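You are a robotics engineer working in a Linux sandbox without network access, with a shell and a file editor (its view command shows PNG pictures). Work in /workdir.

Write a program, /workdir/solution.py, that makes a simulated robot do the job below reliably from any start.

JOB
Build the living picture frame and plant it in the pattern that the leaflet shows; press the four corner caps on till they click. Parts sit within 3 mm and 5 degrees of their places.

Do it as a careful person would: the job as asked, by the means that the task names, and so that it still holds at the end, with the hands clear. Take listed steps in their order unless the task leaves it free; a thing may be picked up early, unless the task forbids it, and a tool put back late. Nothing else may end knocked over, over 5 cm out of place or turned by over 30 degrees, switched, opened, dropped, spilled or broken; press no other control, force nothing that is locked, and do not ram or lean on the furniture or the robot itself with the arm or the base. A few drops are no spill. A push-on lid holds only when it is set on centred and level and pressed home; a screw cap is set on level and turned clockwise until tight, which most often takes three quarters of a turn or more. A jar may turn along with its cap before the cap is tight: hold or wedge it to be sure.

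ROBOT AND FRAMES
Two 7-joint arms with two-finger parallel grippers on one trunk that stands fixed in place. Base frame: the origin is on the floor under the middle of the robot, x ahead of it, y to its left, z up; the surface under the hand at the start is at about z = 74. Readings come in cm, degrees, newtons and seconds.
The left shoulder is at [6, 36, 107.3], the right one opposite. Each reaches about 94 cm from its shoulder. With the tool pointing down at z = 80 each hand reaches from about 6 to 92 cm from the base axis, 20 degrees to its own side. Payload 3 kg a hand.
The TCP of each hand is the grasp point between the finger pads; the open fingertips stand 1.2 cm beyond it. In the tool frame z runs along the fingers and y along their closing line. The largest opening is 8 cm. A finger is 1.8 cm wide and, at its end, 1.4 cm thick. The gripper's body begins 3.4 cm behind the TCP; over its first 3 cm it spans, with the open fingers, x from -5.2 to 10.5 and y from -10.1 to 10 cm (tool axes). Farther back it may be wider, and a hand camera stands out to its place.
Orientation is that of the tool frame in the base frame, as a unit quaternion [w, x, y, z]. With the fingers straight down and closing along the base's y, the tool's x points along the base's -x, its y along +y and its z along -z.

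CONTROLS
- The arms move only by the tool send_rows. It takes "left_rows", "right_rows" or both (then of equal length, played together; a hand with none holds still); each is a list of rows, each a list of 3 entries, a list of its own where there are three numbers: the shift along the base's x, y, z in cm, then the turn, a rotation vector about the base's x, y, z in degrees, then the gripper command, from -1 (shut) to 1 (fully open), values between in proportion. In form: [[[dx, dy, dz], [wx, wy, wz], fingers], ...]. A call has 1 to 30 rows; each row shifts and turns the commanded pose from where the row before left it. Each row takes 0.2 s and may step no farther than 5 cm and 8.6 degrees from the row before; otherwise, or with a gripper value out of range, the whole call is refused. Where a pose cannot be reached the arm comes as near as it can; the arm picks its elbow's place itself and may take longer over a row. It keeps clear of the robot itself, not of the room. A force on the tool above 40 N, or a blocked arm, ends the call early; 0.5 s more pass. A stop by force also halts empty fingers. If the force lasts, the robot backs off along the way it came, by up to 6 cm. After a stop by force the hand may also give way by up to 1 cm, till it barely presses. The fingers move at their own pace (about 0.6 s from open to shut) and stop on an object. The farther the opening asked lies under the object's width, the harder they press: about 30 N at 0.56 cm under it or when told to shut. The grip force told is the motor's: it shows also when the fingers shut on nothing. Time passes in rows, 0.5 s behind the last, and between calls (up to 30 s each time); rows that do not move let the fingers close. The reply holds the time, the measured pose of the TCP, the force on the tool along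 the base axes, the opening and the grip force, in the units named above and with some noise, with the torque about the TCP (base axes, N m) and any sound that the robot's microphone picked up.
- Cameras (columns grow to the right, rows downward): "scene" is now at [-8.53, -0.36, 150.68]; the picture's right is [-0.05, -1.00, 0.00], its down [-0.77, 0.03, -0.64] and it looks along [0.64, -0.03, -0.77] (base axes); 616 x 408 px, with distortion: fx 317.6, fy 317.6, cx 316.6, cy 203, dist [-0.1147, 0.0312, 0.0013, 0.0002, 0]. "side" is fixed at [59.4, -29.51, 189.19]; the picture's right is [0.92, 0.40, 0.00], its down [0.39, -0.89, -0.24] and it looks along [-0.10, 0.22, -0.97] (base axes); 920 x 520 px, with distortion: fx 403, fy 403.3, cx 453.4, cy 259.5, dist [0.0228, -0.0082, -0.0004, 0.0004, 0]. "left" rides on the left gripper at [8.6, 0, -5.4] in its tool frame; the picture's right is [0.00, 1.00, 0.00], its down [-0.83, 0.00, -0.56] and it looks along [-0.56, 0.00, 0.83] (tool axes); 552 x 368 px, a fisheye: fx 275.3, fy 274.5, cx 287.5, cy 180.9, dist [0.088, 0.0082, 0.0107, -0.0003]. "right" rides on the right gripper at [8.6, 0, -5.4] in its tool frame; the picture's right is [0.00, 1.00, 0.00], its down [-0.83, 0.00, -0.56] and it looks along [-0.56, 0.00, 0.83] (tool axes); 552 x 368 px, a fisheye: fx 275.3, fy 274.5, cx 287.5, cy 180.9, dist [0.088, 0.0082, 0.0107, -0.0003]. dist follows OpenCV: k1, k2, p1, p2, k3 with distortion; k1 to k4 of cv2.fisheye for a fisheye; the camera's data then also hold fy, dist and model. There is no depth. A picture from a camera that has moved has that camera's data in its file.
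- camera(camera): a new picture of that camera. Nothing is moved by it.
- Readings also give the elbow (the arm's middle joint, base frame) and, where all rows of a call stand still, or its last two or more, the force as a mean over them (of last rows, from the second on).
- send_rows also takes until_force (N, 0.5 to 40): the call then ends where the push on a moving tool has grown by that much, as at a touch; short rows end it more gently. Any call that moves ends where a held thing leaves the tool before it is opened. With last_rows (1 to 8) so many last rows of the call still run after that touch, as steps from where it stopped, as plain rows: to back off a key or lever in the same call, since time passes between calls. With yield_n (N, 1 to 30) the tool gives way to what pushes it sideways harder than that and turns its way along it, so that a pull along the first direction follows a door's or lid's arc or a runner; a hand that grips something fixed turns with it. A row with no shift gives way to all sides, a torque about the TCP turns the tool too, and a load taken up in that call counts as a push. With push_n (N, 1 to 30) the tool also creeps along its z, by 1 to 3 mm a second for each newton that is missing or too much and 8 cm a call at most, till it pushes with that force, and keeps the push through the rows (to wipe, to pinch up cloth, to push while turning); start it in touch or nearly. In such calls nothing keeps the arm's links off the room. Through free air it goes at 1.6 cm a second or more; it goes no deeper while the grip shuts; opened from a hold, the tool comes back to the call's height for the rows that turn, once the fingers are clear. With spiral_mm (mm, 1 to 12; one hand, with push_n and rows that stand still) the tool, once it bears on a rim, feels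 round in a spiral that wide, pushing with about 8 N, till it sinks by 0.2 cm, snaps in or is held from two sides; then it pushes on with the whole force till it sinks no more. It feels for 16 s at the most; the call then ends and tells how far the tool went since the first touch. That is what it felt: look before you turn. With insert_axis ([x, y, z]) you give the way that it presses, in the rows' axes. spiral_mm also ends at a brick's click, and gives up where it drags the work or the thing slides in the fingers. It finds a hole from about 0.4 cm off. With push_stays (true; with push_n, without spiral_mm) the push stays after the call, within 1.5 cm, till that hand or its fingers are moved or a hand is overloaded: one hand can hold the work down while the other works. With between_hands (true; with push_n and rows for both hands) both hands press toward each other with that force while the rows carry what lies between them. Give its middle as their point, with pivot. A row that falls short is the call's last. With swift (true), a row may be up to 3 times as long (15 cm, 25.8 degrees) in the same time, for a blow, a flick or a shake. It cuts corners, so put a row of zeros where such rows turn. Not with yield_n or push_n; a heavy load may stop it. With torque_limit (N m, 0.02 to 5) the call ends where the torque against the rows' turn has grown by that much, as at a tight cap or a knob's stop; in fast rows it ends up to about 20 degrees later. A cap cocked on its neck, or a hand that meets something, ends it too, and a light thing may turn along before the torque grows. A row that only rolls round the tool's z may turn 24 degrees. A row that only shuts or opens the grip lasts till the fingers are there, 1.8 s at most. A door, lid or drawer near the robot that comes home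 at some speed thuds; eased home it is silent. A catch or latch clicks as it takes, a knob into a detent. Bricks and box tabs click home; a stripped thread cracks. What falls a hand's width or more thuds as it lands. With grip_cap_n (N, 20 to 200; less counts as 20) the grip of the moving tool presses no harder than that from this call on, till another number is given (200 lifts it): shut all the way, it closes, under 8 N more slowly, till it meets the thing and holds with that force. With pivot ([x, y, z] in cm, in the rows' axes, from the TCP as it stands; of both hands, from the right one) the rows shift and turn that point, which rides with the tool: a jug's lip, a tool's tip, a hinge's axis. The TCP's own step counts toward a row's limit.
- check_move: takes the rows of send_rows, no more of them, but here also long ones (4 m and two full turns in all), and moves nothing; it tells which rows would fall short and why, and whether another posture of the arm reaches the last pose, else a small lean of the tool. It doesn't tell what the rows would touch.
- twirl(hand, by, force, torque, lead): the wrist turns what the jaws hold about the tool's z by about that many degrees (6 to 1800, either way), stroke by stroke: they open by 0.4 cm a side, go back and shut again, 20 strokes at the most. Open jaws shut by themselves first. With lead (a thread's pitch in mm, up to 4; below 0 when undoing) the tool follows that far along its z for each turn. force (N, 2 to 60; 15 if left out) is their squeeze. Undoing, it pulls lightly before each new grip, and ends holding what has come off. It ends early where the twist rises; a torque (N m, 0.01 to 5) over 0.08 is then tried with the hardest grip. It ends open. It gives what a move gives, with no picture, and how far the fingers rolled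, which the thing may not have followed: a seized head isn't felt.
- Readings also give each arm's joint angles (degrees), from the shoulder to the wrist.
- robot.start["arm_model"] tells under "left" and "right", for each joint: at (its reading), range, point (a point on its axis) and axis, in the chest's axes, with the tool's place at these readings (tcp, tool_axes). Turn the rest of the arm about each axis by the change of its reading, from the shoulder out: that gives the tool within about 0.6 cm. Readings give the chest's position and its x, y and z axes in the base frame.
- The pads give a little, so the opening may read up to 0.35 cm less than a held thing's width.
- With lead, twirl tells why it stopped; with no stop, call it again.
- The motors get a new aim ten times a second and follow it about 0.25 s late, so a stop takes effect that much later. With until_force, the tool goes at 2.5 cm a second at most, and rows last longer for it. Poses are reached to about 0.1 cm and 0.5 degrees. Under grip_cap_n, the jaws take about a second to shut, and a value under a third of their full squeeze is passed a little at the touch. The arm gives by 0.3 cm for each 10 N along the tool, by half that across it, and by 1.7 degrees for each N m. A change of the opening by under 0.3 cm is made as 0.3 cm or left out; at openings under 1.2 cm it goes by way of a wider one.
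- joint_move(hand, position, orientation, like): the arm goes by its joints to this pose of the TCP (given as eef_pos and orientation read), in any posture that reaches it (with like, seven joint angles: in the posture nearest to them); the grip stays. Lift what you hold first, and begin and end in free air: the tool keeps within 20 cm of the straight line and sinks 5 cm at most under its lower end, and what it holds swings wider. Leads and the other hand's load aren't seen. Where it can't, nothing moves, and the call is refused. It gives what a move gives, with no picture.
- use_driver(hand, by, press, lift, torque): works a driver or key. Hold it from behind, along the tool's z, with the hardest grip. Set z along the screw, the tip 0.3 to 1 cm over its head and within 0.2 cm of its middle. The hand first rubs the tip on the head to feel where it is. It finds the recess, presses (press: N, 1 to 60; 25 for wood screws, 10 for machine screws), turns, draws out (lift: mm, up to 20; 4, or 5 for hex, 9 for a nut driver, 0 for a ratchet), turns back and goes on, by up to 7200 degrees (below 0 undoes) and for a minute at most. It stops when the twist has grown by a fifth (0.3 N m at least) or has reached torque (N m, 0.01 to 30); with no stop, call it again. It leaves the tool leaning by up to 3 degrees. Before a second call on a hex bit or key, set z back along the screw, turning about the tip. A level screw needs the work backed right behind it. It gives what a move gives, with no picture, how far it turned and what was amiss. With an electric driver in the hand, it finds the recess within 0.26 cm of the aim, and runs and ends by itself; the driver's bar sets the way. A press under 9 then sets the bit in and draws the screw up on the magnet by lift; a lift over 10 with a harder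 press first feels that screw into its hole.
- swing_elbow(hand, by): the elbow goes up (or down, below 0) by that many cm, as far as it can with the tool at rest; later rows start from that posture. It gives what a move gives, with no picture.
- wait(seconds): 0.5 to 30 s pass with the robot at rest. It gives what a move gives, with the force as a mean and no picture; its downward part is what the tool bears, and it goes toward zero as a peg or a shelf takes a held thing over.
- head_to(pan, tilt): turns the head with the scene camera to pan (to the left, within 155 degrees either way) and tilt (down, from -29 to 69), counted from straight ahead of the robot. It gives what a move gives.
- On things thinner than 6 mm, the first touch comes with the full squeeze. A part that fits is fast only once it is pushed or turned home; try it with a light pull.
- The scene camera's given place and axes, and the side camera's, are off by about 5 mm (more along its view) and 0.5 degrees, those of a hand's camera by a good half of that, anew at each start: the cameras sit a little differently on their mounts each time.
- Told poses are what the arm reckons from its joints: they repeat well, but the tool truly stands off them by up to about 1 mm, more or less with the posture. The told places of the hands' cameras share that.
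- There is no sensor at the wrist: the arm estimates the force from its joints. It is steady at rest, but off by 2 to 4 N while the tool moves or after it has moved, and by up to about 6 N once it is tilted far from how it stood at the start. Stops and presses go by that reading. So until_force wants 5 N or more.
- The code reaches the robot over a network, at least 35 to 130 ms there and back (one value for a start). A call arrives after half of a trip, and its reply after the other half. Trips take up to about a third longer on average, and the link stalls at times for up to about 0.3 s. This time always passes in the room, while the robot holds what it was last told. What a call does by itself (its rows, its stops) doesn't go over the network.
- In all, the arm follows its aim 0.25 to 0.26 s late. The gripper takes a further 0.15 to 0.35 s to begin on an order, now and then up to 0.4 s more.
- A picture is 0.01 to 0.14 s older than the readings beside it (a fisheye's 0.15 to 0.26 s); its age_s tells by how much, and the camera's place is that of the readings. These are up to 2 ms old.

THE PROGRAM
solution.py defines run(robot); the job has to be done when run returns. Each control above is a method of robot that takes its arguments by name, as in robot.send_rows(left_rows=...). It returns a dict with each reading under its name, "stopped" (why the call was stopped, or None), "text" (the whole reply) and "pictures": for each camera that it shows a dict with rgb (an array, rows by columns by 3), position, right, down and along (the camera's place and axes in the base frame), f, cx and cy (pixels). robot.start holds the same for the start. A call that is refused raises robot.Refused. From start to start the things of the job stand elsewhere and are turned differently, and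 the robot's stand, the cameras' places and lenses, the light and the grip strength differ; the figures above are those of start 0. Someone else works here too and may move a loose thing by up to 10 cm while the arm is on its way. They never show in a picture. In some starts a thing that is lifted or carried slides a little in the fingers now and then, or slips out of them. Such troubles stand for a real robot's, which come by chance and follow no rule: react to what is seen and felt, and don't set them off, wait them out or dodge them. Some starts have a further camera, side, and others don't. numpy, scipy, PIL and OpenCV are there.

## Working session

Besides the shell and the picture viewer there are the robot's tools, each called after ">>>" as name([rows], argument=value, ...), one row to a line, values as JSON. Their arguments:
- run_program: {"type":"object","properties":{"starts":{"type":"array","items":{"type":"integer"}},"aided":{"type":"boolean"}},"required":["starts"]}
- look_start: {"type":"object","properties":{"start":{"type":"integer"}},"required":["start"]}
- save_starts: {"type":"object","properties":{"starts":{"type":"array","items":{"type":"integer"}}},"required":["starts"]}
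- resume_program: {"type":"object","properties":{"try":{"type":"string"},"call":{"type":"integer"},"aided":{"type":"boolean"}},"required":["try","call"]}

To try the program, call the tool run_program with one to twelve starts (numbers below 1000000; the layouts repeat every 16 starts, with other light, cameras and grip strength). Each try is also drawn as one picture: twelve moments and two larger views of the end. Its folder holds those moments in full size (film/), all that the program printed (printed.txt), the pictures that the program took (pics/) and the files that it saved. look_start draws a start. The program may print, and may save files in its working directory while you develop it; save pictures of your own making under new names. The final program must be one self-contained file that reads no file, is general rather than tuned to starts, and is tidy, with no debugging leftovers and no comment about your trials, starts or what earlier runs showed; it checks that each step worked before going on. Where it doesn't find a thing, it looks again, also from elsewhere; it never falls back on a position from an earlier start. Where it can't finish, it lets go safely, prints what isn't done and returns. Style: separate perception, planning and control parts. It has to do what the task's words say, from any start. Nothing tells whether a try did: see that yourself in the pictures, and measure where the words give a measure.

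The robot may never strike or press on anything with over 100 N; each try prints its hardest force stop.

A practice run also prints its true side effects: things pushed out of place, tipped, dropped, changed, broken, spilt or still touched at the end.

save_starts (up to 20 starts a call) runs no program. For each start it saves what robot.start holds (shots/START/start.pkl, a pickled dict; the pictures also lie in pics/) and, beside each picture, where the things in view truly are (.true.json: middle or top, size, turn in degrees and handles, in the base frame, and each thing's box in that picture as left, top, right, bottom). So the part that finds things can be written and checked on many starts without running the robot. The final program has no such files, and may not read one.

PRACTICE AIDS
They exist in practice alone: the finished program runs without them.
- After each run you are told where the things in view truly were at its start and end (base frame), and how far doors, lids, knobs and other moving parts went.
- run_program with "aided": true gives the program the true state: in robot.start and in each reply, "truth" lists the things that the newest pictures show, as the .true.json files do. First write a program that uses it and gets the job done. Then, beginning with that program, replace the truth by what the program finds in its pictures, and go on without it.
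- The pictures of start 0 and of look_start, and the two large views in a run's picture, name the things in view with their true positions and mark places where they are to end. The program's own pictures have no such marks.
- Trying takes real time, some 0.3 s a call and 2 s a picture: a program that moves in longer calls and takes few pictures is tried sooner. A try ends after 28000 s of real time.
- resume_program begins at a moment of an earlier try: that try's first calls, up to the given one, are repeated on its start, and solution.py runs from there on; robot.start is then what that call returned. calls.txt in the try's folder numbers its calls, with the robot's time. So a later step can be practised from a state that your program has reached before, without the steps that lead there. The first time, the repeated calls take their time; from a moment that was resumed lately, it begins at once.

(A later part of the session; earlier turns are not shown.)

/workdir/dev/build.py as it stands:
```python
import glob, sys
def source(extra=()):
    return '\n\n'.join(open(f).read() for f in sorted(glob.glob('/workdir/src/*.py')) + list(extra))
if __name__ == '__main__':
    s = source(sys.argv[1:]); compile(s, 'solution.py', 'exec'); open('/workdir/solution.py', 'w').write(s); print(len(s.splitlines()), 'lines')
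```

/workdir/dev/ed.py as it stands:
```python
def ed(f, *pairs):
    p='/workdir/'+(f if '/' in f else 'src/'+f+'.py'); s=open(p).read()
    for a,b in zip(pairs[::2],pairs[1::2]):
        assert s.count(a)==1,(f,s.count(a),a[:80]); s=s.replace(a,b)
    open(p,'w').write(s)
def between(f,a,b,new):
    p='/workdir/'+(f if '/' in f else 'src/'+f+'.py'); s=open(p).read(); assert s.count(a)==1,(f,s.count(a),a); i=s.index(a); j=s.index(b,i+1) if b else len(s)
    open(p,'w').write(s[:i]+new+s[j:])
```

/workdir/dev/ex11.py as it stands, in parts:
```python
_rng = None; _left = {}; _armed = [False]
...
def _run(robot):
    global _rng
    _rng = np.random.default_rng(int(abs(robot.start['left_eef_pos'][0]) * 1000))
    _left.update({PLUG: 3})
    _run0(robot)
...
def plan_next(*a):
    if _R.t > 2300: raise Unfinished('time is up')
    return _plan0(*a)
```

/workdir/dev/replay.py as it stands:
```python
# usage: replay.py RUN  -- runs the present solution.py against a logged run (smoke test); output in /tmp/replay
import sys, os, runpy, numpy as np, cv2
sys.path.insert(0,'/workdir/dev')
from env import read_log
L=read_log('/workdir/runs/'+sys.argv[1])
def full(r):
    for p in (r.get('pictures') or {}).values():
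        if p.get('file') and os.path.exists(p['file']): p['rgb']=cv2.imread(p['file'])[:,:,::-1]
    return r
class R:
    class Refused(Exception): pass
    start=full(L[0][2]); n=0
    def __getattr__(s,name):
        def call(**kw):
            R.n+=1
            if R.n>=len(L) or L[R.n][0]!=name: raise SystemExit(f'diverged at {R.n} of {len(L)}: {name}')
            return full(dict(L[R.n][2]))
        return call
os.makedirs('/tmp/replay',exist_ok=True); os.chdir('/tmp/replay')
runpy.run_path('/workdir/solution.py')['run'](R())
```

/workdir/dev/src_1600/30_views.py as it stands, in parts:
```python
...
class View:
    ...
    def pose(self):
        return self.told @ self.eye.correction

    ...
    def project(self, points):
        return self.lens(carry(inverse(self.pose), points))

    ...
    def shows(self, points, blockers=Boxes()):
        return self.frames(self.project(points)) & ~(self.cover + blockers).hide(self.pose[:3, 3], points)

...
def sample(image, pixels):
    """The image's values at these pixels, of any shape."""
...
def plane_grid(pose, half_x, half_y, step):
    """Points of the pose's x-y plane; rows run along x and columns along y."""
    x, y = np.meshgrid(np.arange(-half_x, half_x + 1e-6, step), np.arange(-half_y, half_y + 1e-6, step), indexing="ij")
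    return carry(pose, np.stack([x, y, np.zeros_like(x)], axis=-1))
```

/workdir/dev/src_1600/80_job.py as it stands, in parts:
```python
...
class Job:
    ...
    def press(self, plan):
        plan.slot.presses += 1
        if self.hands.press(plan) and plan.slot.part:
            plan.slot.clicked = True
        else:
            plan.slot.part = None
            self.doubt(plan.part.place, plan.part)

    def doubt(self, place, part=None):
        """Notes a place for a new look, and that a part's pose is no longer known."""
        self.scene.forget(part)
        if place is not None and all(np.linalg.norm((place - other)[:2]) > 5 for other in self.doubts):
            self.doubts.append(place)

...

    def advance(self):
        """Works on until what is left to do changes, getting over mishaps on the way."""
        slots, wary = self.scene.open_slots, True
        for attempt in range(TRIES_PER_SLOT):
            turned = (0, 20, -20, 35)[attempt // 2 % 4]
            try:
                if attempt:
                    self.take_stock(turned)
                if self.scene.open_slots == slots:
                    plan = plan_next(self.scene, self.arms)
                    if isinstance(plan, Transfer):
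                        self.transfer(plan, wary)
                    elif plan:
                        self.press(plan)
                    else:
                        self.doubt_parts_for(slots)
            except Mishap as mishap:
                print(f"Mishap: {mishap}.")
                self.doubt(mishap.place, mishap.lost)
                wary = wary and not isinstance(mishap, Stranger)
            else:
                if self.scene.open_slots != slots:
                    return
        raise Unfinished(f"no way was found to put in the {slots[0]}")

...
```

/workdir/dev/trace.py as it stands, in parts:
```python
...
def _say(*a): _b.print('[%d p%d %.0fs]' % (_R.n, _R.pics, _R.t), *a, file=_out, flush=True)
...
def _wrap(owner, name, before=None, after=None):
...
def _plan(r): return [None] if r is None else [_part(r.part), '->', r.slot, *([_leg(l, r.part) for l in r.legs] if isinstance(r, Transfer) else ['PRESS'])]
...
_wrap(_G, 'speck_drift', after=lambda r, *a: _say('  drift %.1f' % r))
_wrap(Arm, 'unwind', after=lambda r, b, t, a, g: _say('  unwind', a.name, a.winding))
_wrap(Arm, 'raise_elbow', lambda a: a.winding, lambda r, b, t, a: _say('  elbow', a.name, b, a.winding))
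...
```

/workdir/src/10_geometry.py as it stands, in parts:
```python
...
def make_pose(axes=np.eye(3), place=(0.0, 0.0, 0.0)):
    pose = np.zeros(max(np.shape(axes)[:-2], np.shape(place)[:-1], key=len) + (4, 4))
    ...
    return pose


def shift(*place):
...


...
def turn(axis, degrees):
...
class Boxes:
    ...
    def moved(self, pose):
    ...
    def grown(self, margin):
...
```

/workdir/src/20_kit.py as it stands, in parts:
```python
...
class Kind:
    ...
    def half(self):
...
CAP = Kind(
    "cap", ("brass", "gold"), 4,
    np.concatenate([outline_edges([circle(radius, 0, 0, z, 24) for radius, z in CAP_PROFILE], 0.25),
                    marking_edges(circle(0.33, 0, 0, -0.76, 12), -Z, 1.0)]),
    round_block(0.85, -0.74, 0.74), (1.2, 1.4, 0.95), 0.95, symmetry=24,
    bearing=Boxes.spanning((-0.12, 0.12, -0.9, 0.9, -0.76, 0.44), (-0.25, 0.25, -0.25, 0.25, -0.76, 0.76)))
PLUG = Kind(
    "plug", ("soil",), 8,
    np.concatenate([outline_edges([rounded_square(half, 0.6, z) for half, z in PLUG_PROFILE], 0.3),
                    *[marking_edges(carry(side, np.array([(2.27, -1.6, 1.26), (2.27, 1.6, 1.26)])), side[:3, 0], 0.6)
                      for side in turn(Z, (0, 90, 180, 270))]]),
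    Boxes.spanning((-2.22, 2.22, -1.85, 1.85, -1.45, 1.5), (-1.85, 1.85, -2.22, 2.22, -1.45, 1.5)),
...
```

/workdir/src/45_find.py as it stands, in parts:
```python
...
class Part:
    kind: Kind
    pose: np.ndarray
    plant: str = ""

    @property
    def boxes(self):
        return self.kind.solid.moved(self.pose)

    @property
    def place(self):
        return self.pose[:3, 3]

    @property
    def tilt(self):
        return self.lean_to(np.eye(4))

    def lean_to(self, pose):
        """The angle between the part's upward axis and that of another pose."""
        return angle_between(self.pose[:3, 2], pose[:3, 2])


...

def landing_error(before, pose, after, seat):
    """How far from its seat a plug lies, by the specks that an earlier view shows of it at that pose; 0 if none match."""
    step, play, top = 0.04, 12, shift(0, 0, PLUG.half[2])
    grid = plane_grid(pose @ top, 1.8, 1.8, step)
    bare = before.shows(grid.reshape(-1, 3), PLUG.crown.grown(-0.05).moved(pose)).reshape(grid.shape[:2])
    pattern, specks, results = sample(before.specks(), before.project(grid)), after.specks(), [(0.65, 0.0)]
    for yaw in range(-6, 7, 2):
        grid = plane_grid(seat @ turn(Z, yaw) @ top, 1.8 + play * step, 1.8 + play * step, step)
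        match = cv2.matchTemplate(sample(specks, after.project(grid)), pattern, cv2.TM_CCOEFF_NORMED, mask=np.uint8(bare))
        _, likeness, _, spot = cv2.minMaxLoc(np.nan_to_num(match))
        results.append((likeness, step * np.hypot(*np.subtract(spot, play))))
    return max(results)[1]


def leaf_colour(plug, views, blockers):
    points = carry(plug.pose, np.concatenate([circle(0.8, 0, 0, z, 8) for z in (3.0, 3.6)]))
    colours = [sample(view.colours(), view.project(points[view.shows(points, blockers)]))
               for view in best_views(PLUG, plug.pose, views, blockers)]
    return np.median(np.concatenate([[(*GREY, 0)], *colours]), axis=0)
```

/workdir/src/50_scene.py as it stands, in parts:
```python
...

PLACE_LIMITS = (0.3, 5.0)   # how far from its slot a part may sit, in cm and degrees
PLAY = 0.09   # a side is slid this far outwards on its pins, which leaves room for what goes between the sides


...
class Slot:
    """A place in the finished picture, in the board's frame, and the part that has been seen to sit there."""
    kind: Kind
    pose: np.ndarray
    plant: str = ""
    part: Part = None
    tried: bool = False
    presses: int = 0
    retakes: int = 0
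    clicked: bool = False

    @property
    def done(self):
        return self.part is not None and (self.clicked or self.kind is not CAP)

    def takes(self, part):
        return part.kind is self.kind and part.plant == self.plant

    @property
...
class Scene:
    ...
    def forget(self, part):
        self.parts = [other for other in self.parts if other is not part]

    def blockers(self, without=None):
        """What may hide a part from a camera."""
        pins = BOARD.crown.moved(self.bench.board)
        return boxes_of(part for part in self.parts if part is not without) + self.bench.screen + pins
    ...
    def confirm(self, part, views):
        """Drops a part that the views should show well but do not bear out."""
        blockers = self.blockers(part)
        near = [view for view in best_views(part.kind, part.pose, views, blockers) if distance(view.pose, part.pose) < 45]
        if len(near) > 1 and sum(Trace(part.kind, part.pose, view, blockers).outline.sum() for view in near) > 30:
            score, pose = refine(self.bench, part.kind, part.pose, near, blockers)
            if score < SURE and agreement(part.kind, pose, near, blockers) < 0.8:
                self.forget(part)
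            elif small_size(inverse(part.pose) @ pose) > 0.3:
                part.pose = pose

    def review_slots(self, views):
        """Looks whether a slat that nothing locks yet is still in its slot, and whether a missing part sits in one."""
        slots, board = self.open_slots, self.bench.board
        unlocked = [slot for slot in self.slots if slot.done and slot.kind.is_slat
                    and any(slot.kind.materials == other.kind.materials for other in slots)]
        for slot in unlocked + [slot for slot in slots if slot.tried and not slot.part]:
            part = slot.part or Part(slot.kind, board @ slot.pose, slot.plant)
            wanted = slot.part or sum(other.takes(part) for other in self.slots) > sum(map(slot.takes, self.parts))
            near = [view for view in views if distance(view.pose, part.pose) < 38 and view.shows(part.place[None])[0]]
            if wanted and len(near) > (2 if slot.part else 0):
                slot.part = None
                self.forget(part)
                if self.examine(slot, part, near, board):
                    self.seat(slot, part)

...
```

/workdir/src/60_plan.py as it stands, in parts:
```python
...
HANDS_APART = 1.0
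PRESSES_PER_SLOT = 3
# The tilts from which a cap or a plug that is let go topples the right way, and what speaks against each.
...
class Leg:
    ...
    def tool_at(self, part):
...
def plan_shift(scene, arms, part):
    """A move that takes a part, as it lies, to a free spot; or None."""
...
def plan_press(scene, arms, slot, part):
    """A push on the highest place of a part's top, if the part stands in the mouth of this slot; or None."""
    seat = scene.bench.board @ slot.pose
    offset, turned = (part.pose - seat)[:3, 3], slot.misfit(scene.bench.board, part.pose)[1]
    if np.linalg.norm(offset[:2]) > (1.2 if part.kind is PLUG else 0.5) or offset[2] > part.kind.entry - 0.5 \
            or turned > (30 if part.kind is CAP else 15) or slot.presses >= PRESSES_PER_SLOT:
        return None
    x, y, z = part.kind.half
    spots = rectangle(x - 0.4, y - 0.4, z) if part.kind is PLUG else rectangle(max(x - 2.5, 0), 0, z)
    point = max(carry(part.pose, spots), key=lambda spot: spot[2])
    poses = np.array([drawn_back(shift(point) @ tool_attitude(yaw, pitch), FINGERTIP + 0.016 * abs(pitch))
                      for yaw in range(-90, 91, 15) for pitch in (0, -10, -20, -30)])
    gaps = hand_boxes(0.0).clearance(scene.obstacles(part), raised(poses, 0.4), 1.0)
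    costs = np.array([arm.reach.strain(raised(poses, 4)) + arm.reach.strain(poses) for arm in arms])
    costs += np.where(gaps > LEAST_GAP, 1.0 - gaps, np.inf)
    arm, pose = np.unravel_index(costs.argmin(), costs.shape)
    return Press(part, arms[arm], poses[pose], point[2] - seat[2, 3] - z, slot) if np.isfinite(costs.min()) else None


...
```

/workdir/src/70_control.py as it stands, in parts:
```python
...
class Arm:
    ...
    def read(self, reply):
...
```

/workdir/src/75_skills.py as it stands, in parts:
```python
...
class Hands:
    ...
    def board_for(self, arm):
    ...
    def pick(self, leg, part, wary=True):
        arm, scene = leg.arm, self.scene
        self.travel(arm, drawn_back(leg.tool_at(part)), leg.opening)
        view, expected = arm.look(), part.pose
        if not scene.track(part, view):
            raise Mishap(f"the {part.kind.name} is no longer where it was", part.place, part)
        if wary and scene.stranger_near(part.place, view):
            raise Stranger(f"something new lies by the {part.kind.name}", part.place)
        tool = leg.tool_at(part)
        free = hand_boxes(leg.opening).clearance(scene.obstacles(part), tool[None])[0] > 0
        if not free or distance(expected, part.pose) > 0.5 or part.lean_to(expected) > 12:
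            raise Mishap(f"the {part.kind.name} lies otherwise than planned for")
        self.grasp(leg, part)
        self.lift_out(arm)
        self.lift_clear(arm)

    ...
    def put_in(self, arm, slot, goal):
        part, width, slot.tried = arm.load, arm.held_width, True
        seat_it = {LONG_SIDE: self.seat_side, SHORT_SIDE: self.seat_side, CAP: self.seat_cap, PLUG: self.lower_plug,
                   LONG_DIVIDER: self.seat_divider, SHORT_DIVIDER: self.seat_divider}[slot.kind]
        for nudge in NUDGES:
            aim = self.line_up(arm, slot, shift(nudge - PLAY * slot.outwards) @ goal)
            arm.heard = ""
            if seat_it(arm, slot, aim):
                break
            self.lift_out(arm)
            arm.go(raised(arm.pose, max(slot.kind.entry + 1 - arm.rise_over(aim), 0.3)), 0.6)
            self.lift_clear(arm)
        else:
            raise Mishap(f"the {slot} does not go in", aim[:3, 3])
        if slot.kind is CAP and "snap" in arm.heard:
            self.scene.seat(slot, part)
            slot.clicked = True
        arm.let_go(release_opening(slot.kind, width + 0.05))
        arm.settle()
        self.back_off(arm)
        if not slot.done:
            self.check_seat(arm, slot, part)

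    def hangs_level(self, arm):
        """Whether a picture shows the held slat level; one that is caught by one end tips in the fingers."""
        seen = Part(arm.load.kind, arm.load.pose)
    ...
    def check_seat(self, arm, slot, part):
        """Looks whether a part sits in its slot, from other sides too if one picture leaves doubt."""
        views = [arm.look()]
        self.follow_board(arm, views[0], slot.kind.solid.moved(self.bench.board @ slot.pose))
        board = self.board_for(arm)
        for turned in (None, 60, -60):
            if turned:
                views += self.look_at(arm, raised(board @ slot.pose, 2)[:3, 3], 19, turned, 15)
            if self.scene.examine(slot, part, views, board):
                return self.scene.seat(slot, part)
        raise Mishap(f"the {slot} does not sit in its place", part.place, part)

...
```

```bash
cd /workdir; cat > /tmp/e.py <<'EOF'
import sys; sys.path.insert(0,'/workdir/dev')
from ed import *
between('45_find','def landing_error(','def leaf_colour(','''def landing_error(plug, view, seat):
    """By how much a plug is shifted and turned against its seat, from the specks in its soil; 0 if they do not match."""
    (before, pose), top, step, play = plug.portrait, shift(0, 0, PLUG.half[2]), 0.04, 12
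    grid = plane_grid(pose @ top, 1.8, 1.8, step)
    bare = np.uint8(before.shows(grid.reshape(-1, 3), PLUG.crown.grown(-0.05).moved(pose))).reshape(grid.shape[:2])
    pattern, specks, results = sample(before.specks(), before.project(grid)), view.specks(), [(0.65, 0.0, 0)]
    for yaw in range(-8, 9, 2):
        grid = plane_grid(seat @ turn(Z, yaw) @ top, 1.8 + play * step, 1.8 + play * step, step)
        match = cv2.matchTemplate(sample(specks, view.project(grid)), pattern, cv2.TM_CCOEFF_NORMED, mask=bare)
        _, likeness, _, spot = cv2.minMaxLoc(np.nan_to_num(match))
        results.append((likeness, step * np.hypot(*np.subtract(spot, play)), abs(yaw)))
    return max(results)[1:]


''')
ed('45_find','''    plant: str = ""

    @property
    def boxes''','''    plant: str = ""
    portrait: tuple = ()    # the last view of it before it was taken, and its pose then

    @property
    def boxes''')
ed('50_scene','''    presses: int = 0
    retakes: int = 0
    clicked: bool = False
''','''    fixes: int = 0
    retakes: int = 0
    home: bool = False      # a cap has clicked, a plug has landed in the middle of its cell
''','''(self.clicked or self.kind is not CAP)''','''(self.home or self.kind.is_slat)''',
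'''        self.parts = [other for other in self.parts if other is not part]
''','''        self.parts = [other for other in self.parts if other is not part]
        for slot in self.slots:
            if slot.part is part:
                slot.part = None
''','''                slot.part = None
                self.forget(part)
''','''                self.forget(part)
''',
'''PLACE_LIMITS = (0.3, 5.0)   # how far from its slot a part may sit, in cm and degrees
''','''PLACE_LIMITS = (0.3, 5.0)   # how far from its slot a part may sit, in cm and degrees
LANDING_LIMITS = (0.24, 5.0)   # the same for a plug, less the error of measuring it in its cell
''')
ed('60_plan','PRESSES_PER_SLOT = 3','FIXES_PER_SLOT = 3','slot.presses >= PRESSES_PER_SLOT','slot.fixes >= FIXES_PER_SLOT')
ed('75_skills','''        tool = leg.tool_at(part)
        free =''','''        tool, part.portrait = leg.tool_at(part), (view, part.pose)
        free =''',
'''            slot.clicked = True
''','''            slot.home = True
''','''        if not slot.done:
            self.check_seat(arm, slot, part)
''','''        if not slot.done:
            view = self.check_seat(arm, slot, part)
            seat = self.board_for(arm) @ make_pose(goal[:3, :3], slot.pose[:3, 3])
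            slot.home = slot.kind is PLUG and np.less(landing_error(part, view, seat), LANDING_LIMITS).all()
''','''        """Looks whether a part sits in its slot, from other sides too if one picture leaves doubt."""''',
'''        """Looks whether a part sits in its slot, from other sides too if there is doubt; gives the first picture."""''',
'''                return self.scene.seat(slot, part)
''','''                self.scene.seat(slot, part)
                return views[0]
''')
ed('80_job','''        plan.slot.presses += 1
''','''        plan.slot.fixes += 1
''','''            plan.slot.clicked = True
        else:
            plan.slot.part = None
''','''            plan.slot.home = True
        else:
''','''                    plan = plan_next(self.scene, self.arms)
''','''                    plan = self.plan_replanting() or plan_next(self.scene, self.arms)
''','''    def advance(self):''','''    def plan_replanting(self):
        """A move that lifts out a plug which may be off the middle of its cell. One that cannot be got at stays."""
        for slot in self.scene.open_slots:
            if slot.kind is PLUG and slot.part:
                slot.fixes += 1
                if slot.fixes <= FIXES_PER_SLOT and (plan := plan_shift(self.scene, self.arms, slot.part)):
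                    return plan
                slot.home = True
        return None

    def advance(self):''')
ed('dev/trace.py',"_wrap(Arm, 'unwind'","""_wrap(_G, 'landing_error', after=lambda r, *a: _say('  landed %.2f %d' % r))
_wrap(Job, 'plan_replanting', lambda j: [str(s) for s in j.scene.open_slots if s.kind is PLUG and s.part], lambda r, b, t, j: b and _say('REPLANT %.1fs' % t, b, *_plan(r)))
_wrap(Arm, 'unwind'""")
EOF
python3 /tmp/e.py; grep -n "clicked\|presses" src/*.py dev/trace.py
python3 - <<'EOF'
s=open('/workdir/dev/ex11.py').read()
s=s.replace("{PLUG: 3}","{PLUG: 2}")
s+='''
_land = landing_error; _n = [0]
def landing_error(*a):
    r = _land(*a); _n[0] += 1
    if _rng.random() < .22: _say('INJECT off'); return (.3, 0)
    return r
'''
open('/workdir/dev/ex12.py','w').write(s)
EOF
python3 dev/build.py dev/trace.py; python3 dev/lint.py; timeout 500 python3 dev/replay.py 032_start56 2>&1 | tail -3; tail -5 /tmp/replay/trace.txt
```

```text
src/50_scene.py:20:    home: bool = False      # a cap has clicked, a plug has landed in the middle of its cell
src/75_skills.py:296:        """Sets the shut fingertips on a part and presses it down; tells whether they met it."""
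2663 lines
unknown attrs set()
unused set()
unused local seat_cap {'slot'}
diverged at 326 of 695: send_rows
[313 p55 511s] PLAN 0.6s cap [78.0, -45.6, 74.8] t0 -> cap at x -6.4, y -12.2 of the board r c1.8 o4.0 k0 g[-0.1, -0.2, 0.8] yaw 89>30 tilt 0>0
[316 p56 517s]   track True [ 0.02 -0.07 -0.   -0.01  0.    0.07] sup 0.94
[321 p56 525s]   hold 1.66
[324 p56 530s]   elbow right 32.9 16.2
[325 p56 534s] END cpu 72 MB 301
```

```bash
cd /workdir; timeout 500 python3 dev/replay.py 036_start86 2>&1 | tail -3; tail -8 /tmp/replay/trace.txt | cut -c1-170; python3 dev/build.py dev/trace.py dev/ex12.py
```

```text
diverged at 474 of 821: send_rows
[458 p71 716s]   examine True 1 [-0.14 -0.08 -0.  ] [0.16 0.1 ]
[458 p71 716s]   landed 0.08 2
[458 p71 716s] PLAN 0.2s blue plug [50.6, 49.3, 76.4] t0 -> blue plug at x 2.9, y 2.9 of the board l c1.0 o6.7 k0 g[0.0, 0.0, 1.8] yaw 60>-90 tilt 0>0
[461 p72 721s]   track True [ 0.   -0.07  0.01  0.01  0.01  0.46] sup 0.94
[468 p73 731s]   hold 4.50
[471 p73 736s]   elbow left 31.5 31.5
[473 p73 741s] Mishap: the left arm did not get through: it fell short.
[473 p73 741s] END cpu 77 MB 304
2700 lines
```

>>> run_program(starts=[85,89,90,91,92,93,94,95], aided=true)

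```text
start 85: the program ran to its end; ended at 1902 s after 1177 calls; force stops 0; side effects: none; picture: runs/037_start85/film.png
truly, at the start (base frame, cm): long frame side middle [60.0, -14.0, 76.9], turned 0.0 degrees; short frame side middle [66.5, -25.0, 76.9], turned 0.0 degrees; long frame side middle [60.0, -19.5, 76.9], turned 0.0 degrees; short frame side middle [66.5, -30.2, 76.9], turned 0.0 degrees; long divider middle [46.5, 5.5, 76.8], turned -90.0 degrees; short divider middle [49.5, -26.0, 76.6], turned 0.0 degrees; short divider middle [49.5, -30.5, 76.6], turned 0.0 degrees; short divider middle [49.5, -35.0, 76.6], turned 0.0 degrees; purple echeveria plug middle [68.8, 26.7, 77.8], turned -98.0 degrees; blue echeveria plug middle [45.4, 51.9, 77.5], turned 142.0 degrees; golden sedum plug middle [57.1, 52.6, 77.5], turned -57.0 degrees; houseleek plug middle [61.7, 29.1, 77.8], turned 3.0 degrees; houseleek plug middle [79.5, 35.7, 77.8], turned 67.0 degrees; golden sedum plug middle [67.1, 43.7, 77.9], turned 17.0 degrees; blue echeveria plug middle [69.8, 52.2, 77.5], turned -110.0 degrees; purple echeveria plug middle [64.2, 36.2, 77.8], turned -3.0 degrees
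truly, at the end (base frame, cm): long frame side middle [55.6, 5.5, 78.1], turned 90.0 degrees; short frame side middle [62.1, 17.7, 78.1], turned 0.0 degrees; long frame side middle [68.5, 5.5, 78.1], turned 90.0 degrees; short frame side middle [62.0, -6.8, 78.1], turned 0.0 degrees; long divider middle [62.1, 5.5, 77.6], turned -90.0 degrees; short divider middle [62.1, 11.3, 77.8], turned 0.0 degrees; short divider middle [62.1, -0.3, 77.8], turned 1.0 degrees; short divider middle [62.1, 5.5, 77.8], turned -1.0 degrees; purple echeveria plug middle [59.2, -3.1, 79.0], turned -89.0 degrees; blue echeveria plug middle [65.0, 8.4, 79.0], turned 90.0 degrees; golden sedum plug middle [64.9, 2.5, 79.1], turned 0.0 degrees; houseleek plug middle [64.9, -3.2, 79.0], turned -90.0 degrees; houseleek plug middle [59.2, 14.2, 79.0], turned 91.0 degrees; golden sedum plug middle [59.2, 8.4, 79.1], turned 0.0 degrees; blue echeveria plug middle [59.1, 2.6, 79.0], turned -90.0 degrees; purple echeveria plug middle [65.0, 14.2, 79.0], turned -180.0 degrees
The frame is built and planted.

start 89: the program ran to its end; ended at 1957 s after 1117 calls; force stops 0; side effects: none; picture: runs/037_start89/film.png
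truly, at the start (base frame, cm): long frame side middle [70.0, -19.0, 76.9], turned 0.0 degrees; short frame side middle [76.5, -30.0, 76.9], turned 0.0 degrees; long frame side middle [70.0, -24.5, 76.9], turned 0.0 degrees; short frame side middle [81.6, -45.2, 76.8], turned -120.0 degrees; long divider middle [56.5, 0.5, 76.8], turned -90.0 degrees; short divider middle [59.5, -31.0, 76.6], turned 0.0 degrees; short divider middle [59.5, -35.5, 76.6], turned 0.0 degrees; short divider middle [59.5, -40.0, 76.6], turned 0.0 degrees; purple echeveria plug middle [76.1, 21.4, 77.8], turned -153.0 degrees; blue echeveria plug middle [61.8, 44.2, 77.8], turned -93.0 degrees; golden sedum plug middle [83.3, 32.5, 77.9], turned -89.0 degrees; houseleek plug middle [61.5, 22.4, 77.8], turned -90.0 degrees; houseleek plug middle [53.6, 41.7, 77.8], turned -4.0 degrees; golden sedum plug middle [73.2, 37.8, 77.9], turned -37.0 degrees; blue echeveria plug middle [90.1, 40.5, 77.8], turned -153.0 degrees; purple echeveria plug middle [73.8, 47.7, 77.3], turned 83.0 degrees
truly, at the end (base frame, cm): long frame side middle [66.0, 0.3, 78.1], turned 90.0 degrees; short frame side middle [72.5, 12.5, 78.1], turned 0.0 degrees; long frame side middle [78.9, 0.3, 78.1], turned 90.0 degrees; short frame side middle [72.4, -11.9, 78.1], turned 180.0 degrees; long divider middle [72.5, 0.4, 77.6], turned -90.0 degrees; short divider middle [72.5, 0.4, 77.8], turned 2.0 degrees; short divider middle [72.5, -5.4, 77.8], turned 0.0 degrees; short divider middle [72.5, 6.2, 77.8], turned 0.0 degrees; purple echeveria plug middle [75.4, 9.1, 79.0], turned -91.0 degrees; blue echeveria plug middle [75.4, 3.3, 79.0], turned 180.0 degrees; golden sedum plug middle [75.4, -2.4, 79.1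], turned -180.0 degrees; houseleek plug middle [75.4, -8.2, 79.0], turned 0.0 degrees; houseleek plug middle [69.6, 9.0, 79.0], turned 0.0 degrees; golden sedum plug middle [69.6, 3.3, 79.1], turned 0.0 degrees; blue echeveria plug middle [83.2, 16.6, 77.2], turned -28.0 degrees; purple echeveria plug middle [69.6, -8.3, 79.0], turned -90.0 degrees
Stopped, because no way was found to put in the blue plug at x -2.9, y -2.9 of the board. Not in place: blue p

start 90: the program did not end by itself; ended at 1188 s after 741 calls; force stops 0; side effects: none; picture: runs/037_start90/film.png
truly, at the start (base frame, cm): long frame side middle [50.0, -29.0, 76.9], turned 0.0 degrees; short frame side middle [56.5, -40.0, 76.9], turned 0.0 degrees; long frame side middle [50.0, -34.5, 76.9], turned 0.0 degrees; short frame side middle [67.9, -45.7, 76.9], turned -96.0 degrees; long divider middle [36.5, -9.5, 76.8], turned -90.0 degrees; short divider middle [39.5, -41.0, 76.6], turned 0.0 degrees; short divider middle [39.5, -45.5, 76.6], turned 0.0 degrees; short divider middle [39.5, -50.0, 76.6], turned 0.0 degrees; purple echeveria plug middle [34.2, 31.8, 77.8], turned 128.0 degrees; blue echeveria plug middle [41.5, 30.0, 77.8], turned -90.0 degrees; golden sedum plug middle [57.0, 19.8, 77.9], turned 85.0 degrees; houseleek plug middle [57.6, 12.2, 77.8], turned -162.0 degrees; houseleek plug middle [69.6, 30.9, 77.8], turned -97.0 degrees; golden sedum plug middle [52.7, 29.0, 77.9], turned -2.0 degrees; blue echeveria plug middle [70.5, 20.3, 77.8], turned 60.0 degrees; purple echeveria plug middle [63.4, 35.0, 77.8], turned -93.0 degrees
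truly, at the end (base frame, cm): long frame side middle [45.6, -9.7, 78.1], turned 90.0 degrees; short frame side middle [52.0, 2.6, 78.1], turned 0.0 degrees; long frame side middle [58.5, -9.7, 78.1], turned 90.0 degrees; short frame side middle [52.0, -21.9, 78.1], turned -180.0 degrees; long divider middle [52.0, -9.8, 77.6], turned -90.0 degrees; short divider middle [52.1, -15.6, 77.8], turned 3.0 degrees; short divider middle [52.0, -3.9, 77.8], turned 0.0 degrees; short divider middle [52.0, -9.7, 77.8], turned -1.0 degrees; purple echeveria plug middle [34.2, 31.8, 77.8], turned 128.0 degrees; blue echeveria plug middle [49.2, -12.7, 79.0], turned -180.0 degrees; golden sedum plug middle [49.2, -6.7, 79.1], turned 0.0 degrees; houseleek plug middle [49.1, -1.0, 79.0], turned -90.0 degrees; houseleek plug middle [55.0, -18.3, 79.0], turned -180.0 degrees; golden sedum plug middle [54.9, -12.6, 79.1], turned -90.0 degrees; blue echeveria plug middle [55.0, -6.8, 79.0], turned 0.0 degrees; purple echeveria plug middle [55.0, -1.0, 79.0], turned -90.0 degrees

start 91: the program ran to its end; ended at 641 s after 347 calls; force stops 0; side effects: none; picture: runs/037_start91/film.png
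truly, at the start (base frame, cm): long frame side middle [55.0, -19.0, 76.9], turned 0.0 degrees; short frame side middle [61.5, -30.0, 76.9], turned 0.0 degrees; long frame side middle [55.0, -24.5, 76.9], turned 0.0 degrees; short frame side middle [61.5, -35.2, 76.9], turned 0.0 degrees; long divider middle [41.5, 0.5, 76.8], turned -90.0 degrees; short divider middle [44.5, -31.0, 76.6], turned 0.0 degrees; short divider middle [44.5, -35.5, 76.6], turned 0.0 degrees; short divider middle [44.5, -40.0, 76.6], turned 0.0 degrees; purple echeveria plug middle [62.9, 18.4, 77.8], turned 163.0 degrees; blue echeveria plug middle [48.5, 43.2, 77.8], turned 100.0 degrees; golden sedum plug middle [73.0, 39.0, 77.9], turned 92.0 degrees; houseleek plug middle [46.5, 22.4, 77.8], turned -90.0 degrees; houseleek plug middle [40.2, 39.8, 77.8], turned -9.0 degrees; golden sedum plug middle [64.5, 40.2, 77.9], turned -178.0 degrees; blue echeveria plug middle [55.4, 47.0, 77.4], turned -177.0 degrees; purple echeveria plug middle [71.6, 27.9, 77.8], turned 176.0 degrees
truly, at the end (base frame, cm): long frame side middle [50.8, 0.5, 78.1], turned -90.0 degrees; short frame side middle [57.3, 12.8, 78.1], turned 0.0 degrees; long frame side middle [63.7, 0.5, 78.1], turned 90.0 degrees; short frame side middle [57.2, -11.7, 78.1], turned 0.0 degrees; long divider middle [41.5, 0.5, 76.8], turned -90.0 degrees; short divider middle [44.5, -31.0, 76.6], turned 0.0 degrees; short divider middle [44.5, -35.5, 76.6], turned 0.0 degrees; short divider middle [44.5, -40.0, 76.6], turned 0.0 degrees; purple echeveria plug middle [62.9, 18.4, 77.8], turned 163.0 degrees; blue echeveria plug middle [48.5, 43.2, 77.8], turned 100.0 degrees; golden sedum plug middle [73.0, 39.0,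 77.9], turned 92.0 degrees; houseleek plug middle [46.5, 22.4, 77.8], turned -90.0 degrees; houseleek plug middle [40.2, 39.8, 77.8], turned -9.0 degrees; golden sedum plug middle [64.5, 40.2, 77.9], turned -178.0 degrees; blue echeveria plug middle [55.4, 47.0, 77.4], turned -177.0 degrees; purple echeveria plug middle [71.6, 27.9, 77.8], turned 176.0 degrees
Stopped, because no way was found to put in the cap at x -6.4, y -12.2 of the board. Not in place: cap at x -6

start 92: the program ran to its end; ended at 1471 s after 893 calls; force stops 0; side effects: none; picture: runs/037_start92/film.png
truly, at the start (base frame, cm): long frame side middle [65.0, -24.0, 76.9], turned 0.0 degrees; short frame side middle [71.5, -35.0, 76.9], turned 0.0 degrees; long frame side middle [65.0, -29.5, 76.9], turned 0.0 degrees; short frame side middle [71.5, -40.2, 76.9], turned 0.0 degrees; long divider middle [51.5, -4.5, 76.8], turned -90.0 degrees; short divider middle [54.5, -36.0, 76.6], turned 0.0 degrees; short divider middle [54.5, -40.5, 76.6], turned 0.0 degrees; short divider middle [54.5, -45.0, 76.6], turned 0.0 degrees; purple echeveria plug middle [69.8, 17.3, 77.8], turned -91.0 degrees; blue echeveria plug middle [53.0, 35.0, 77.8], turned -120.0 degrees; golden sedum plug middle [82.8, 27.6, 77.9], turned 65.0 degrees; houseleek plug middle [56.5, 17.4, 77.8], turned -90.0 degrees; houseleek plug middle [71.9, 37.5, 77.8], turned 98.0 degrees; golden sedum plug middle [77.5, 13.6, 77.9], turned -76.0 degrees; blue echeveria plug middle [66.0, 26.2, 77.8], turned -90.0 degrees; purple echeveria plug middle [74.3, 25.7, 77.8], turned -151.0 degrees
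truly, at the end (base frame, cm): long frame side middle [60.7, -4.5, 78.1], turned 90.0 degrees; short frame side middle [67.2, 7.8, 78.1], turned 0.0 degrees; long frame side middle [73.6, -4.5, 78.1], turned 90.0 degrees; short frame side middle [67.0, -16.7, 78.1], turned 0.0 degrees; long divider middle [67.1, -4.6, 77.6], turned -90.0 degrees; short divider middle [67.2, -4.5, 77.8], turned 0.0 degrees; short divider middle [67.2, 1.3, 77.8], turned 0.0 degrees; short divider middle [67.1, -10.4, 77.8], turned 2.0 degrees; purple echeveria plug middle [70.1, 4.3, 79.0], turned -91.0 degrees; blue echeveria plug middle [70.0, -1.6, 79.0], turned 180.0 degrees; golden sedum plug middle [70.0, -7.3, 79.1], turned 0.0 degrees; houseleek plug middle [70.0, -13.1, 79.0], turned 180.0 degrees; houseleek plug middle [64.3, 4.1, 79.0], turned 0.0 degrees; golden sedum plug middle [64.2, -1.6, 79.1], turned -91.0 degrees; blue echeveria plug middle [64.2, -7.5, 79.0], turned 0.0 degrees; purple echeveria plug middle [64.1, -13.3, 79.0], turned 90.0 degrees
The frame is built and planted.

start 93: the program ran to its end; ended at 1694 s after 928 calls; force stops 0; side effects: none; picture: runs/037_start93/film.png
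truly, at the start (base frame, cm): long frame side middle [50.0, -19.0, 76.9], turned 0.0 degrees; short frame side middle [56.5, -30.0, 76.9], turned 0.0 degrees; long frame side middle [50.0, -24.5, 76.9], turned 0.0 degrees; short frame side middle [67.9, -36.0, 76.9], turned 0.0 degrees; long divider middle [36.5, 0.5, 76.8], turned -90.0 degrees; short divider middle [39.5, -31.0, 76.6], turned 0.0 degrees; short divider middle [39.5, -35.5, 76.6], turned 0.0 degrees; short divider middle [39.5, -40.0, 76.6], turned 0.0 degrees; purple echeveria plug middle [51.7, 47.7, 77.3], turned -85.0 degrees; blue echeveria plug middle [34.9, 43.4, 77.8], turned 23.0 degrees; golden sedum plug middle [72.9, 26.9, 77.9], turned -171.0 degrees; houseleek plug middle [41.5, 22.4, 77.8], turned -90.0 degrees; houseleek plug middle [69.4, 35.1, 77.8], turned 122.0 degrees; golden sedum plug middle [44.2, 41.8, 77.9], turned 166.0 degrees; blue echeveria plug middle [64.4, 43.9, 77.8], turned 1.0 degrees; purple echeveria plug middle [53.4, 23.8, 77.8], turned -60.0 degrees
truly, at the end (base frame, cm): long frame side middle [45.8, 0.7, 78.1], turned 89.0 degrees; short frame side middle [52.0, -11.6, 78.1], turned -1.0 degrees; long frame side middle [58.7, 0.5, 78.1], turned 89.0 degrees; short frame side middle [52.6, 12.9, 78.1], turned -1.0 degrees; long divider middle [52.2, 0.8, 77.6], turned -91.0 degrees; short divider middle [52.2, 0.7, 77.8], turned -3.0 degrees; short divider middle [52.1, -5.0, 77.8], turned -1.0 degrees; short divider middle [52.3, 6.6, 77.8], turned 1.0 degrees; purple echeveria plug middle [51.7, 47.7, 77.3], turned -85.0 degrees; blue echeveria plug middle [55.2, 3.6, 79.0], turned -1.0 degrees; golden sedum plug middle [72.9, 26.9, 77.9],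 turned -171.0 degrees; houseleek plug middle [41.5, 22.4, 77.8], turned -90.0 degrees; houseleek plug middle [69.4, 35.1, 77.8], turned 122.0 degrees; golden sedum plug middle [44.2, 41.8, 77.9], turned 166.0 degrees; blue echeveria plug middle [39.0, 0.7, 77.2], turned -133.0 degrees; purple echeveria plug middle [55.4, 9.4, 79.0], turned -91.0 degrees
Stopped, because no way was found to put in the blue plug at x 2.9, y 2.9 of the board. Not in place: blue plu

start 94: the program ran to its end; ended at 1987 s after 1189 calls; force stops 0; side effects: none; picture: runs/037_start94/film.png
truly, at the start (base frame, cm): long frame side middle [65.0, -19.0, 76.9], turned 0.0 degrees; short frame side middle [65.5, -47.8, 75.0], turned -171.0 degrees; long frame side middle [65.0, -24.5, 76.9], turned 0.0 degrees; short frame side middle [68.2, -34.5, 76.9], turned -90.0 degrees; long divider middle [51.5, 0.5, 76.8], turned -90.0 degrees; short divider middle [54.5, -31.0, 76.6], turned 0.0 degrees; short divider middle [54.5, -35.5, 76.6], turned 0.0 degrees; short divider middle [54.5, -40.0, 76.6], turned 0.0 degrees; purple echeveria plug middle [67.6, 27.5, 77.8], turned 139.0 degrees; blue echeveria plug middle [75.8, 29.7, 77.8], turned -154.0 degrees; golden sedum plug middle [73.9, 19.4, 77.9], turned 120.0 degrees; houseleek plug middle [73.5, 40.5, 77.8], turned 166.0 degrees; houseleek plug middle [85.0, 27.1, 77.8], turned 126.0 degrees; golden sedum plug middle [49.9, 47.0, 77.6], turned -117.0 degrees; blue echeveria plug middle [83.6, 35.3, 77.8], turned 28.0 degrees; purple echeveria plug middle [80.9, 46.5, 77.6], turned 137.0 degrees
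truly, at the end (base frame, cm): long frame side middle [60.7, 0.5, 78.1], turned 90.0 degrees; short frame side middle [67.1, -11.7, 78.1], turned 180.0 degrees; long frame side middle [73.6, 0.5, 78.1], turned 90.0 degrees; short frame side middle [67.2, 12.9, 78.1], turned 180.0 degrees; long divider middle [67.2, 0.7, 77.6], turned -90.0 degrees; short divider middle [67.2, 0.7, 77.8], turned 1.0 degrees; short divider middle [67.2, 6.5, 77.8], turned 1.0 degrees; short divider middle [67.2, -5.1, 77.8], turned 1.0 degrees; purple echeveria plug middle [70.1, 9.3, 79.0], turned 180.0 degrees; blue echeveria plug middle [70.0, 3.7, 79.0], turned 92.0 degrees; golden sedum plug middle [70.1, -2.3, 79.1], turned 91.0 degrees; houseleek plug middle [70.0, -8.1, 79.0], turned 90.0 degrees; houseleek plug middle [64.2, 9.3, 79.0], turned 180.0 degrees; golden sedum plug middle [64.3, 3.5, 79.1], turned -179.0 degrees; blue echeveria plug middle [64.3, -2.2, 79.0], turned -89.0 degrees; purple echeveria plug middle [64.3, -8.1, 79.0], turned 90.0 degrees
The frame is built and planted.

start 95: the program did not end by itself; ended at 1186 s after 735 calls; force stops 0; side effects: none; picture: runs/037_start95/film.png
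truly, at the start (base frame, cm): long frame side middle [70.0, -29.0, 76.9], turned 0.0 degrees; short frame side middle [88.7, -40.5, 76.9], turned 8.0 degrees; long frame side middle [70.0, -34.5, 76.9], turned 0.0 degrees; short frame side middle [88.3, -54.1, 76.9], turned -94.0 degrees; long divider middle [56.5, -9.5, 76.8], turned -90.0 degrees; short divider middle [59.5, -41.0, 76.6], turned 0.0 degrees; short divider middle [59.5, -45.5, 76.6], turned 0.0 degrees; short divider middle [59.5, -50.0, 76.6], turned 0.0 degrees; purple echeveria plug middle [87.0, 34.6, 77.8], turned -47.0 degrees; blue echeveria plug middle [53.3, 36.8, 77.5], turned 106.0 degrees; golden sedum plug middle [84.4, 20.8, 77.9], turned 0.0 degrees; houseleek plug middle [61.5, 12.4, 77.8], turned -90.0 degrees; houseleek plug middle [70.5, 34.0, 77.8], turned -136.0 degrees; golden sedum plug middle [81.5, 13.0, 77.9], turned 159.0 degrees; blue echeveria plug middle [72.8, 25.6, 77.8], turned 106.0 degrees; purple echeveria plug middle [83.1, 27.5, 77.8], turned 5.0 degrees
truly, at the end (base frame, cm): long frame side middle [65.7, -9.7, 78.1], turned 90.0 degrees; short frame side middle [72.2, 2.6, 78.1], turned 0.0 degrees; long frame side middle [78.6, -9.7, 78.1], turned 90.0 degrees; short frame side middle [72.1, -21.9, 78.1], turned 0.0 degrees; long divider middle [72.2, -9.7, 77.6], turned -90.0 degrees; short divider middle [72.2, -3.9, 77.8], turned 3.0 degrees; short divider middle [72.2, -15.5, 77.8], turned 0.0 degrees; short divider middle [72.2, -9.7, 77.8], turned 0.0 degrees; purple echeveria plug middle [87.0, 34.6, 77.8], turned -47.0 degrees; blue echeveria plug middle [53.3, 36.8, 77.5], turned 106.0 degrees; golden sedum plug middle [84.4, 20.8, 77.9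], turned 0.0 degrees; houseleek plug middle [75.1, -18.3, 79.0], turned 90.0 degrees; houseleek plug middle [69.3, -0.9, 79.0], turned -90.0 degrees; golden sedum plug middle [75.1, -12.6, 79.1], turned 180.0 degrees; blue echeveria plug middle [75.1, -6.9, 79.0], turned 90.0 degrees; purple echeveria plug middle [75.1, -1.0, 79.0], turned 90.0 degrees
```

```bash
cd /workdir; dmesg 2>/dev/null | tail -3; for s in 90 95; do echo == $s; tail -4 runs/037_start$s/trace.txt | cut -c1-200; tail -3 runs/037_start$s/printed.txt; done; for s in 85 89 90 91 92 93 94 95; do echo == $s $(grep -o "MB [0-9]*" runs/037_start$s/trace.txt | tail -1); grep "REPLANT" runs/037_start$s/trace.txt | cut -c1-200; done
```

```text
== 90
[740 p123 1186s]   board [-0.01  0.01  0.  ] 0.84 [ 0.05 -0.17  0.06]
[740 p123 1186s]   examine True 1 [ 0.02 -0.05 -0.  ] [0.05 0.32]
[740 p123 1186s]   landed 0.09 2
[740 p123 1186s] INJECT off
== 95
[733 p125 1183s]   board [ 0.01 -0.01 -0.03] 0.89 [ 0.12 -0.15 -0.12]
[733 p125 1183s]   examine True 1 [-0.01  0.01  0.  ] [0.02 0.06]
[733 p125 1183s]   landed 0.09 0
[733 p125 1183s] INJECT off
== 85 MB 1988
[469 p76 724s] REPLANT 33.3s ['purple plug at x 2.9, y 8.7 of the board'] purple plug [65.1, 14.1, 77.6] t0 -> None l c13.3 o5.9 k0 g[0.0, -0.0, 3.9] yaw -15>-30 tilt 0>0
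[732 p124 1158s] REPLANT 31.8s ['gold plug at x 2.9, y -2.9 of the board'] gold plug [65.0, 2.6, 77.5] t0 -> None l c13.3 o5.9 k0 g[-0.0, 0.0, 3.9] yaw -45>-45 tilt 0>0
[1110 p192 1772s] REPLANT 43.9s ['gold plug at x -2.9, y 2.9 of the board'] gold plug [59.2, 8.3, 77.5] t0 -> None l c13.3 o5.9 k0 g[0.0, 0.0, 3.9] yaw -45>-60 tilt 0>0
== 89 MB 1549
[655 p110 1085s] REPLANT 34.9s ['gold plug at x -2.9, y 2.9 of the board'] gold plug [69.7, 3.3, 77.6] t0 -> None l c13.3 o5.9 k0 g[0.0, 0.0, 3.9] yaw -30>-30 tilt 0>0
== 90 MB 1326
[561 p91 857s] REPLANT 38.3s ['green plug at x -2.9, y 8.7 of the board'] green plug [49.2, -1.0, 77.6] t0 -> None l c13.4 o5.9 k0 g[0.0, -0.0, 3.9] yaw -45>-60 tilt 0>0
== 91 MB 278
== 92 MB 1792
[666 p112 1038s] REPLANT 43.4s ['blue plug at x -2.9, y -2.9 of the board'] blue plug [64.2, -7.4, 77.5] t0 -> None r c13.3 o5.9 k0 g[0.0, 0.0, 3.9] yaw 45>30 tilt 0>0
[732 p125 1179s] REPLANT 38.3s ['blue plug at x -2.9, y -2.9 of the board'] blue plug [64.3, -7.3, 77.5] t0 -> None r c13.3 o5.9 k0 g[0.0, 0.0, 3.9] yaw 45>30 tilt 0>0
== 93 MB 1477
[462 p76 765s] REPLANT 33.9s ['purple plug at x 2.9, y 8.7 of the board'] purple plug [55.3, 9.3, 77.5] t0 -> None l c13.3 o5.9 k0 g[-0.0, -0.0, 3.9] yaw -15>-45 tilt 0>0
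[787 p147 1422s] REPLANT 27.2s ['blue plug at x 2.9, y 2.9 of the board'] blue plug [55.2, 3.6, 77.5] t0 -> None l c13.3 o5.9 k0 g[-0.0, -0.0, 3.9] yaw -45>-60 tilt 0>0
[857 p158 1557s] REPLANT 25.5s ['blue plug at x 2.9, y 2.9 of the board'] blue plug [55.2, 3.6, 77.5] t0 -> None l c13.3 o5.9 k0 g[-0.0, -0.0, 3.9] yaw -45>-60 tilt 0>0
== 94 MB 1230
[724 p124 1186s] REPLANT 29.5s ['gold plug at x 2.9, y -2.9 of the board'] gold plug [70.0, -2.2, 77.6] t0 -> None r c13.3 o5.9 k0 g[-0.0, 0.0, 3.9] yaw 45>30 tilt 0>0
[888 p158 1500s] REPLANT 30.8s ['gold plug at x 2.9, y -2.9 of the board'] gold plug [70.0, -2.1, 77.6] t0 -> None r c13.3 o5.9 k0 g[-0.0, -0.0, 3.9] yaw 45>30 tilt 0>0
== 95 MB 281
```

```bash
cd /workdir; grep -n "Mishap\|PLAN\|search\|Stopped\|!!" runs/037_start91/trace.txt | cut -c1-190 | sed -n '8,40p'
```

```text
29:[133 p31 218s] PLAN 2.0s long side [53.6, -19.2, 76.9] t0 -> long side at x -6.5, y 0.0 of the board r c1.9 o4.2 k0 g[4.9, -0.0, 0.9] yaw 180>90 tilt 0>0
41:[165 p36 269s] PLAN 2.4s short side [61.5, -30.0, 76.9] t0 -> short side at x 0.0, y 12.3 of the board r c0.8 o3.3 k0 g[-0.0, 0.0, 0.9] yaw 0>0 tilt 0>0
53:[197 p41 317s] PLAN 1.0s short side [61.5, -35.2, 76.9] t0 -> short side at x 0.0, y -12.3 of the board r c0.0 o4.2 k0 g[-0.0, 0.0, 0.9] yaw 0>0 tilt 0>0
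65:[229 p46 362s] PLAN 4.5s cap [77.6, -41.7, 75.7] t0 -> cap at x 6.4, y 12.2 of the board r c1.5 o4.0 k0 g[-0.3, 0.1, 0.8] yaw -12>45 tilt 0>0
72:[251 p48 400s] !! ['heard: snap'] None
73:[255 p48 405s] PLAN 3.0s cap [72.7, -37.7, 75.7] t0 -> cap at x 6.4, y -12.2 of the board r c1.3 o4.0 k0 g[-0.0, -0.0, 0.8] yaw 5>30 tilt 0>0
80:[276 p50 438s] !! ['heard: snap'] None
81:[280 p50 443s] PLAN 2.5s cap [62.1, -15.7, 75.7] t0 -> cap at x -6.4, y 12.2 of the board r c3.2 o4.0 k0 g[-0.1, 0.0, 0.8] yaw -75>45 tilt 10>10
88:[301 p52 478s] !! ['heard: snap'] None
89:[305 p52 482s] PLAN 9.8s cap [34.9, -40.7, 74.8] t180 -> None l c17.3 o4.0 k0 g[0.0, 0.7, -1.0] yaw -192>0 tilt 50>30
90:[309 p52 504s] Mishap: the left arm did not get through: it fell short.
91:[311 p52 506s] PLAN 10.2s cap [34.9, -40.7, 74.8] t180 -> None l c19.3 o4.0 k0 g[0.0, 0.7, -1.0] yaw -192>0 tilt 50>30
93:[314 p52 520s] Mishap: the left arm did not get through: it fell short.
94:[316 p52 522s] PLAN 9.5s cap [34.9, -40.7, 74.8] t180 -> None l c21.3 o4.0 k0 g[0.0, 0.7, -1.0] yaw -192>0 tilt 50>30
95:[318 p52 533s] Mishap: the left arm did not get through: it fell short.
96:[320 p52 536s] PLAN 10.5s cap [34.9, -40.7, 74.8] t180 -> None l c23.3 o4.0 k0 g[0.0, 0.7, -1.0] yaw -192>0 tilt 50>30
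97:[322 p52 548s] Mishap: the left arm did not get through: it fell short.
98:[324 p52 550s] PLAN 10.0s cap [34.9, -40.7, 74.8] t180 -> None l c25.3 o4.0 k0 g[0.0, 0.7, -1.0] yaw -192>0 tilt 50>30
99:[326 p52 562s] Mishap: the left arm did not get through: it fell short.
100:[328 p52 564s] PLAN 10.4s cap [34.9, -40.7, 74.8] t180 -> None l c27.3 o4.0 k0 g[0.0, 0.8, -1.0] yaw -192>0 tilt 40>30
101:[330 p52 577s] Mishap: the left arm did not get through: it fell short.
102:[332 p52 579s] PLAN 9.9s cap [34.9, -40.7, 74.8] t180 -> None l c28.7 o4.0 k0 g[0.0, 0.7, -1.0] yaw -192>0 tilt 50>30
103:[334 p52 591s] Mishap: the left arm did not get through: it fell short.
104:[335 p52 593s] PLAN 10.3s cap [34.9, -40.7, 74.8] t180 -> None l c30.6 o4.0 k0 g[0.0, 0.8, -1.0] yaw -192>0 tilt 40>30
105:[337 p52 605s] Mishap: the left arm did not get through: it fell short.
106:[338 p52 606s] PLAN 10.1s cap [34.9, -40.7, 74.8] t180 -> None l c32.1 o4.0 k0 g[0.0, 0.7, -1.0] yaw -192>0 tilt 50>30
107:[340 p52 618s] Mishap: the left arm did not get through: it fell short.
108:[341 p52 620s] PLAN 11.0s cap [34.9, -40.7, 74.8] t180 -> None l c34.0 o4.0 k0 g[0.0, 0.8, -1.0] yaw -192>0 tilt 40>30
109:[343 p52 633s] Mishap: the left arm did not get through: it fell short.
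110:[343 p52 633s] Stopped, because no way was found to put in the cap at x -6.4, y -12.2 of the board. Not in place: cap at x -6.4, y -12.2 of the board; long divider at x 0.0, y 0.0 of the
```

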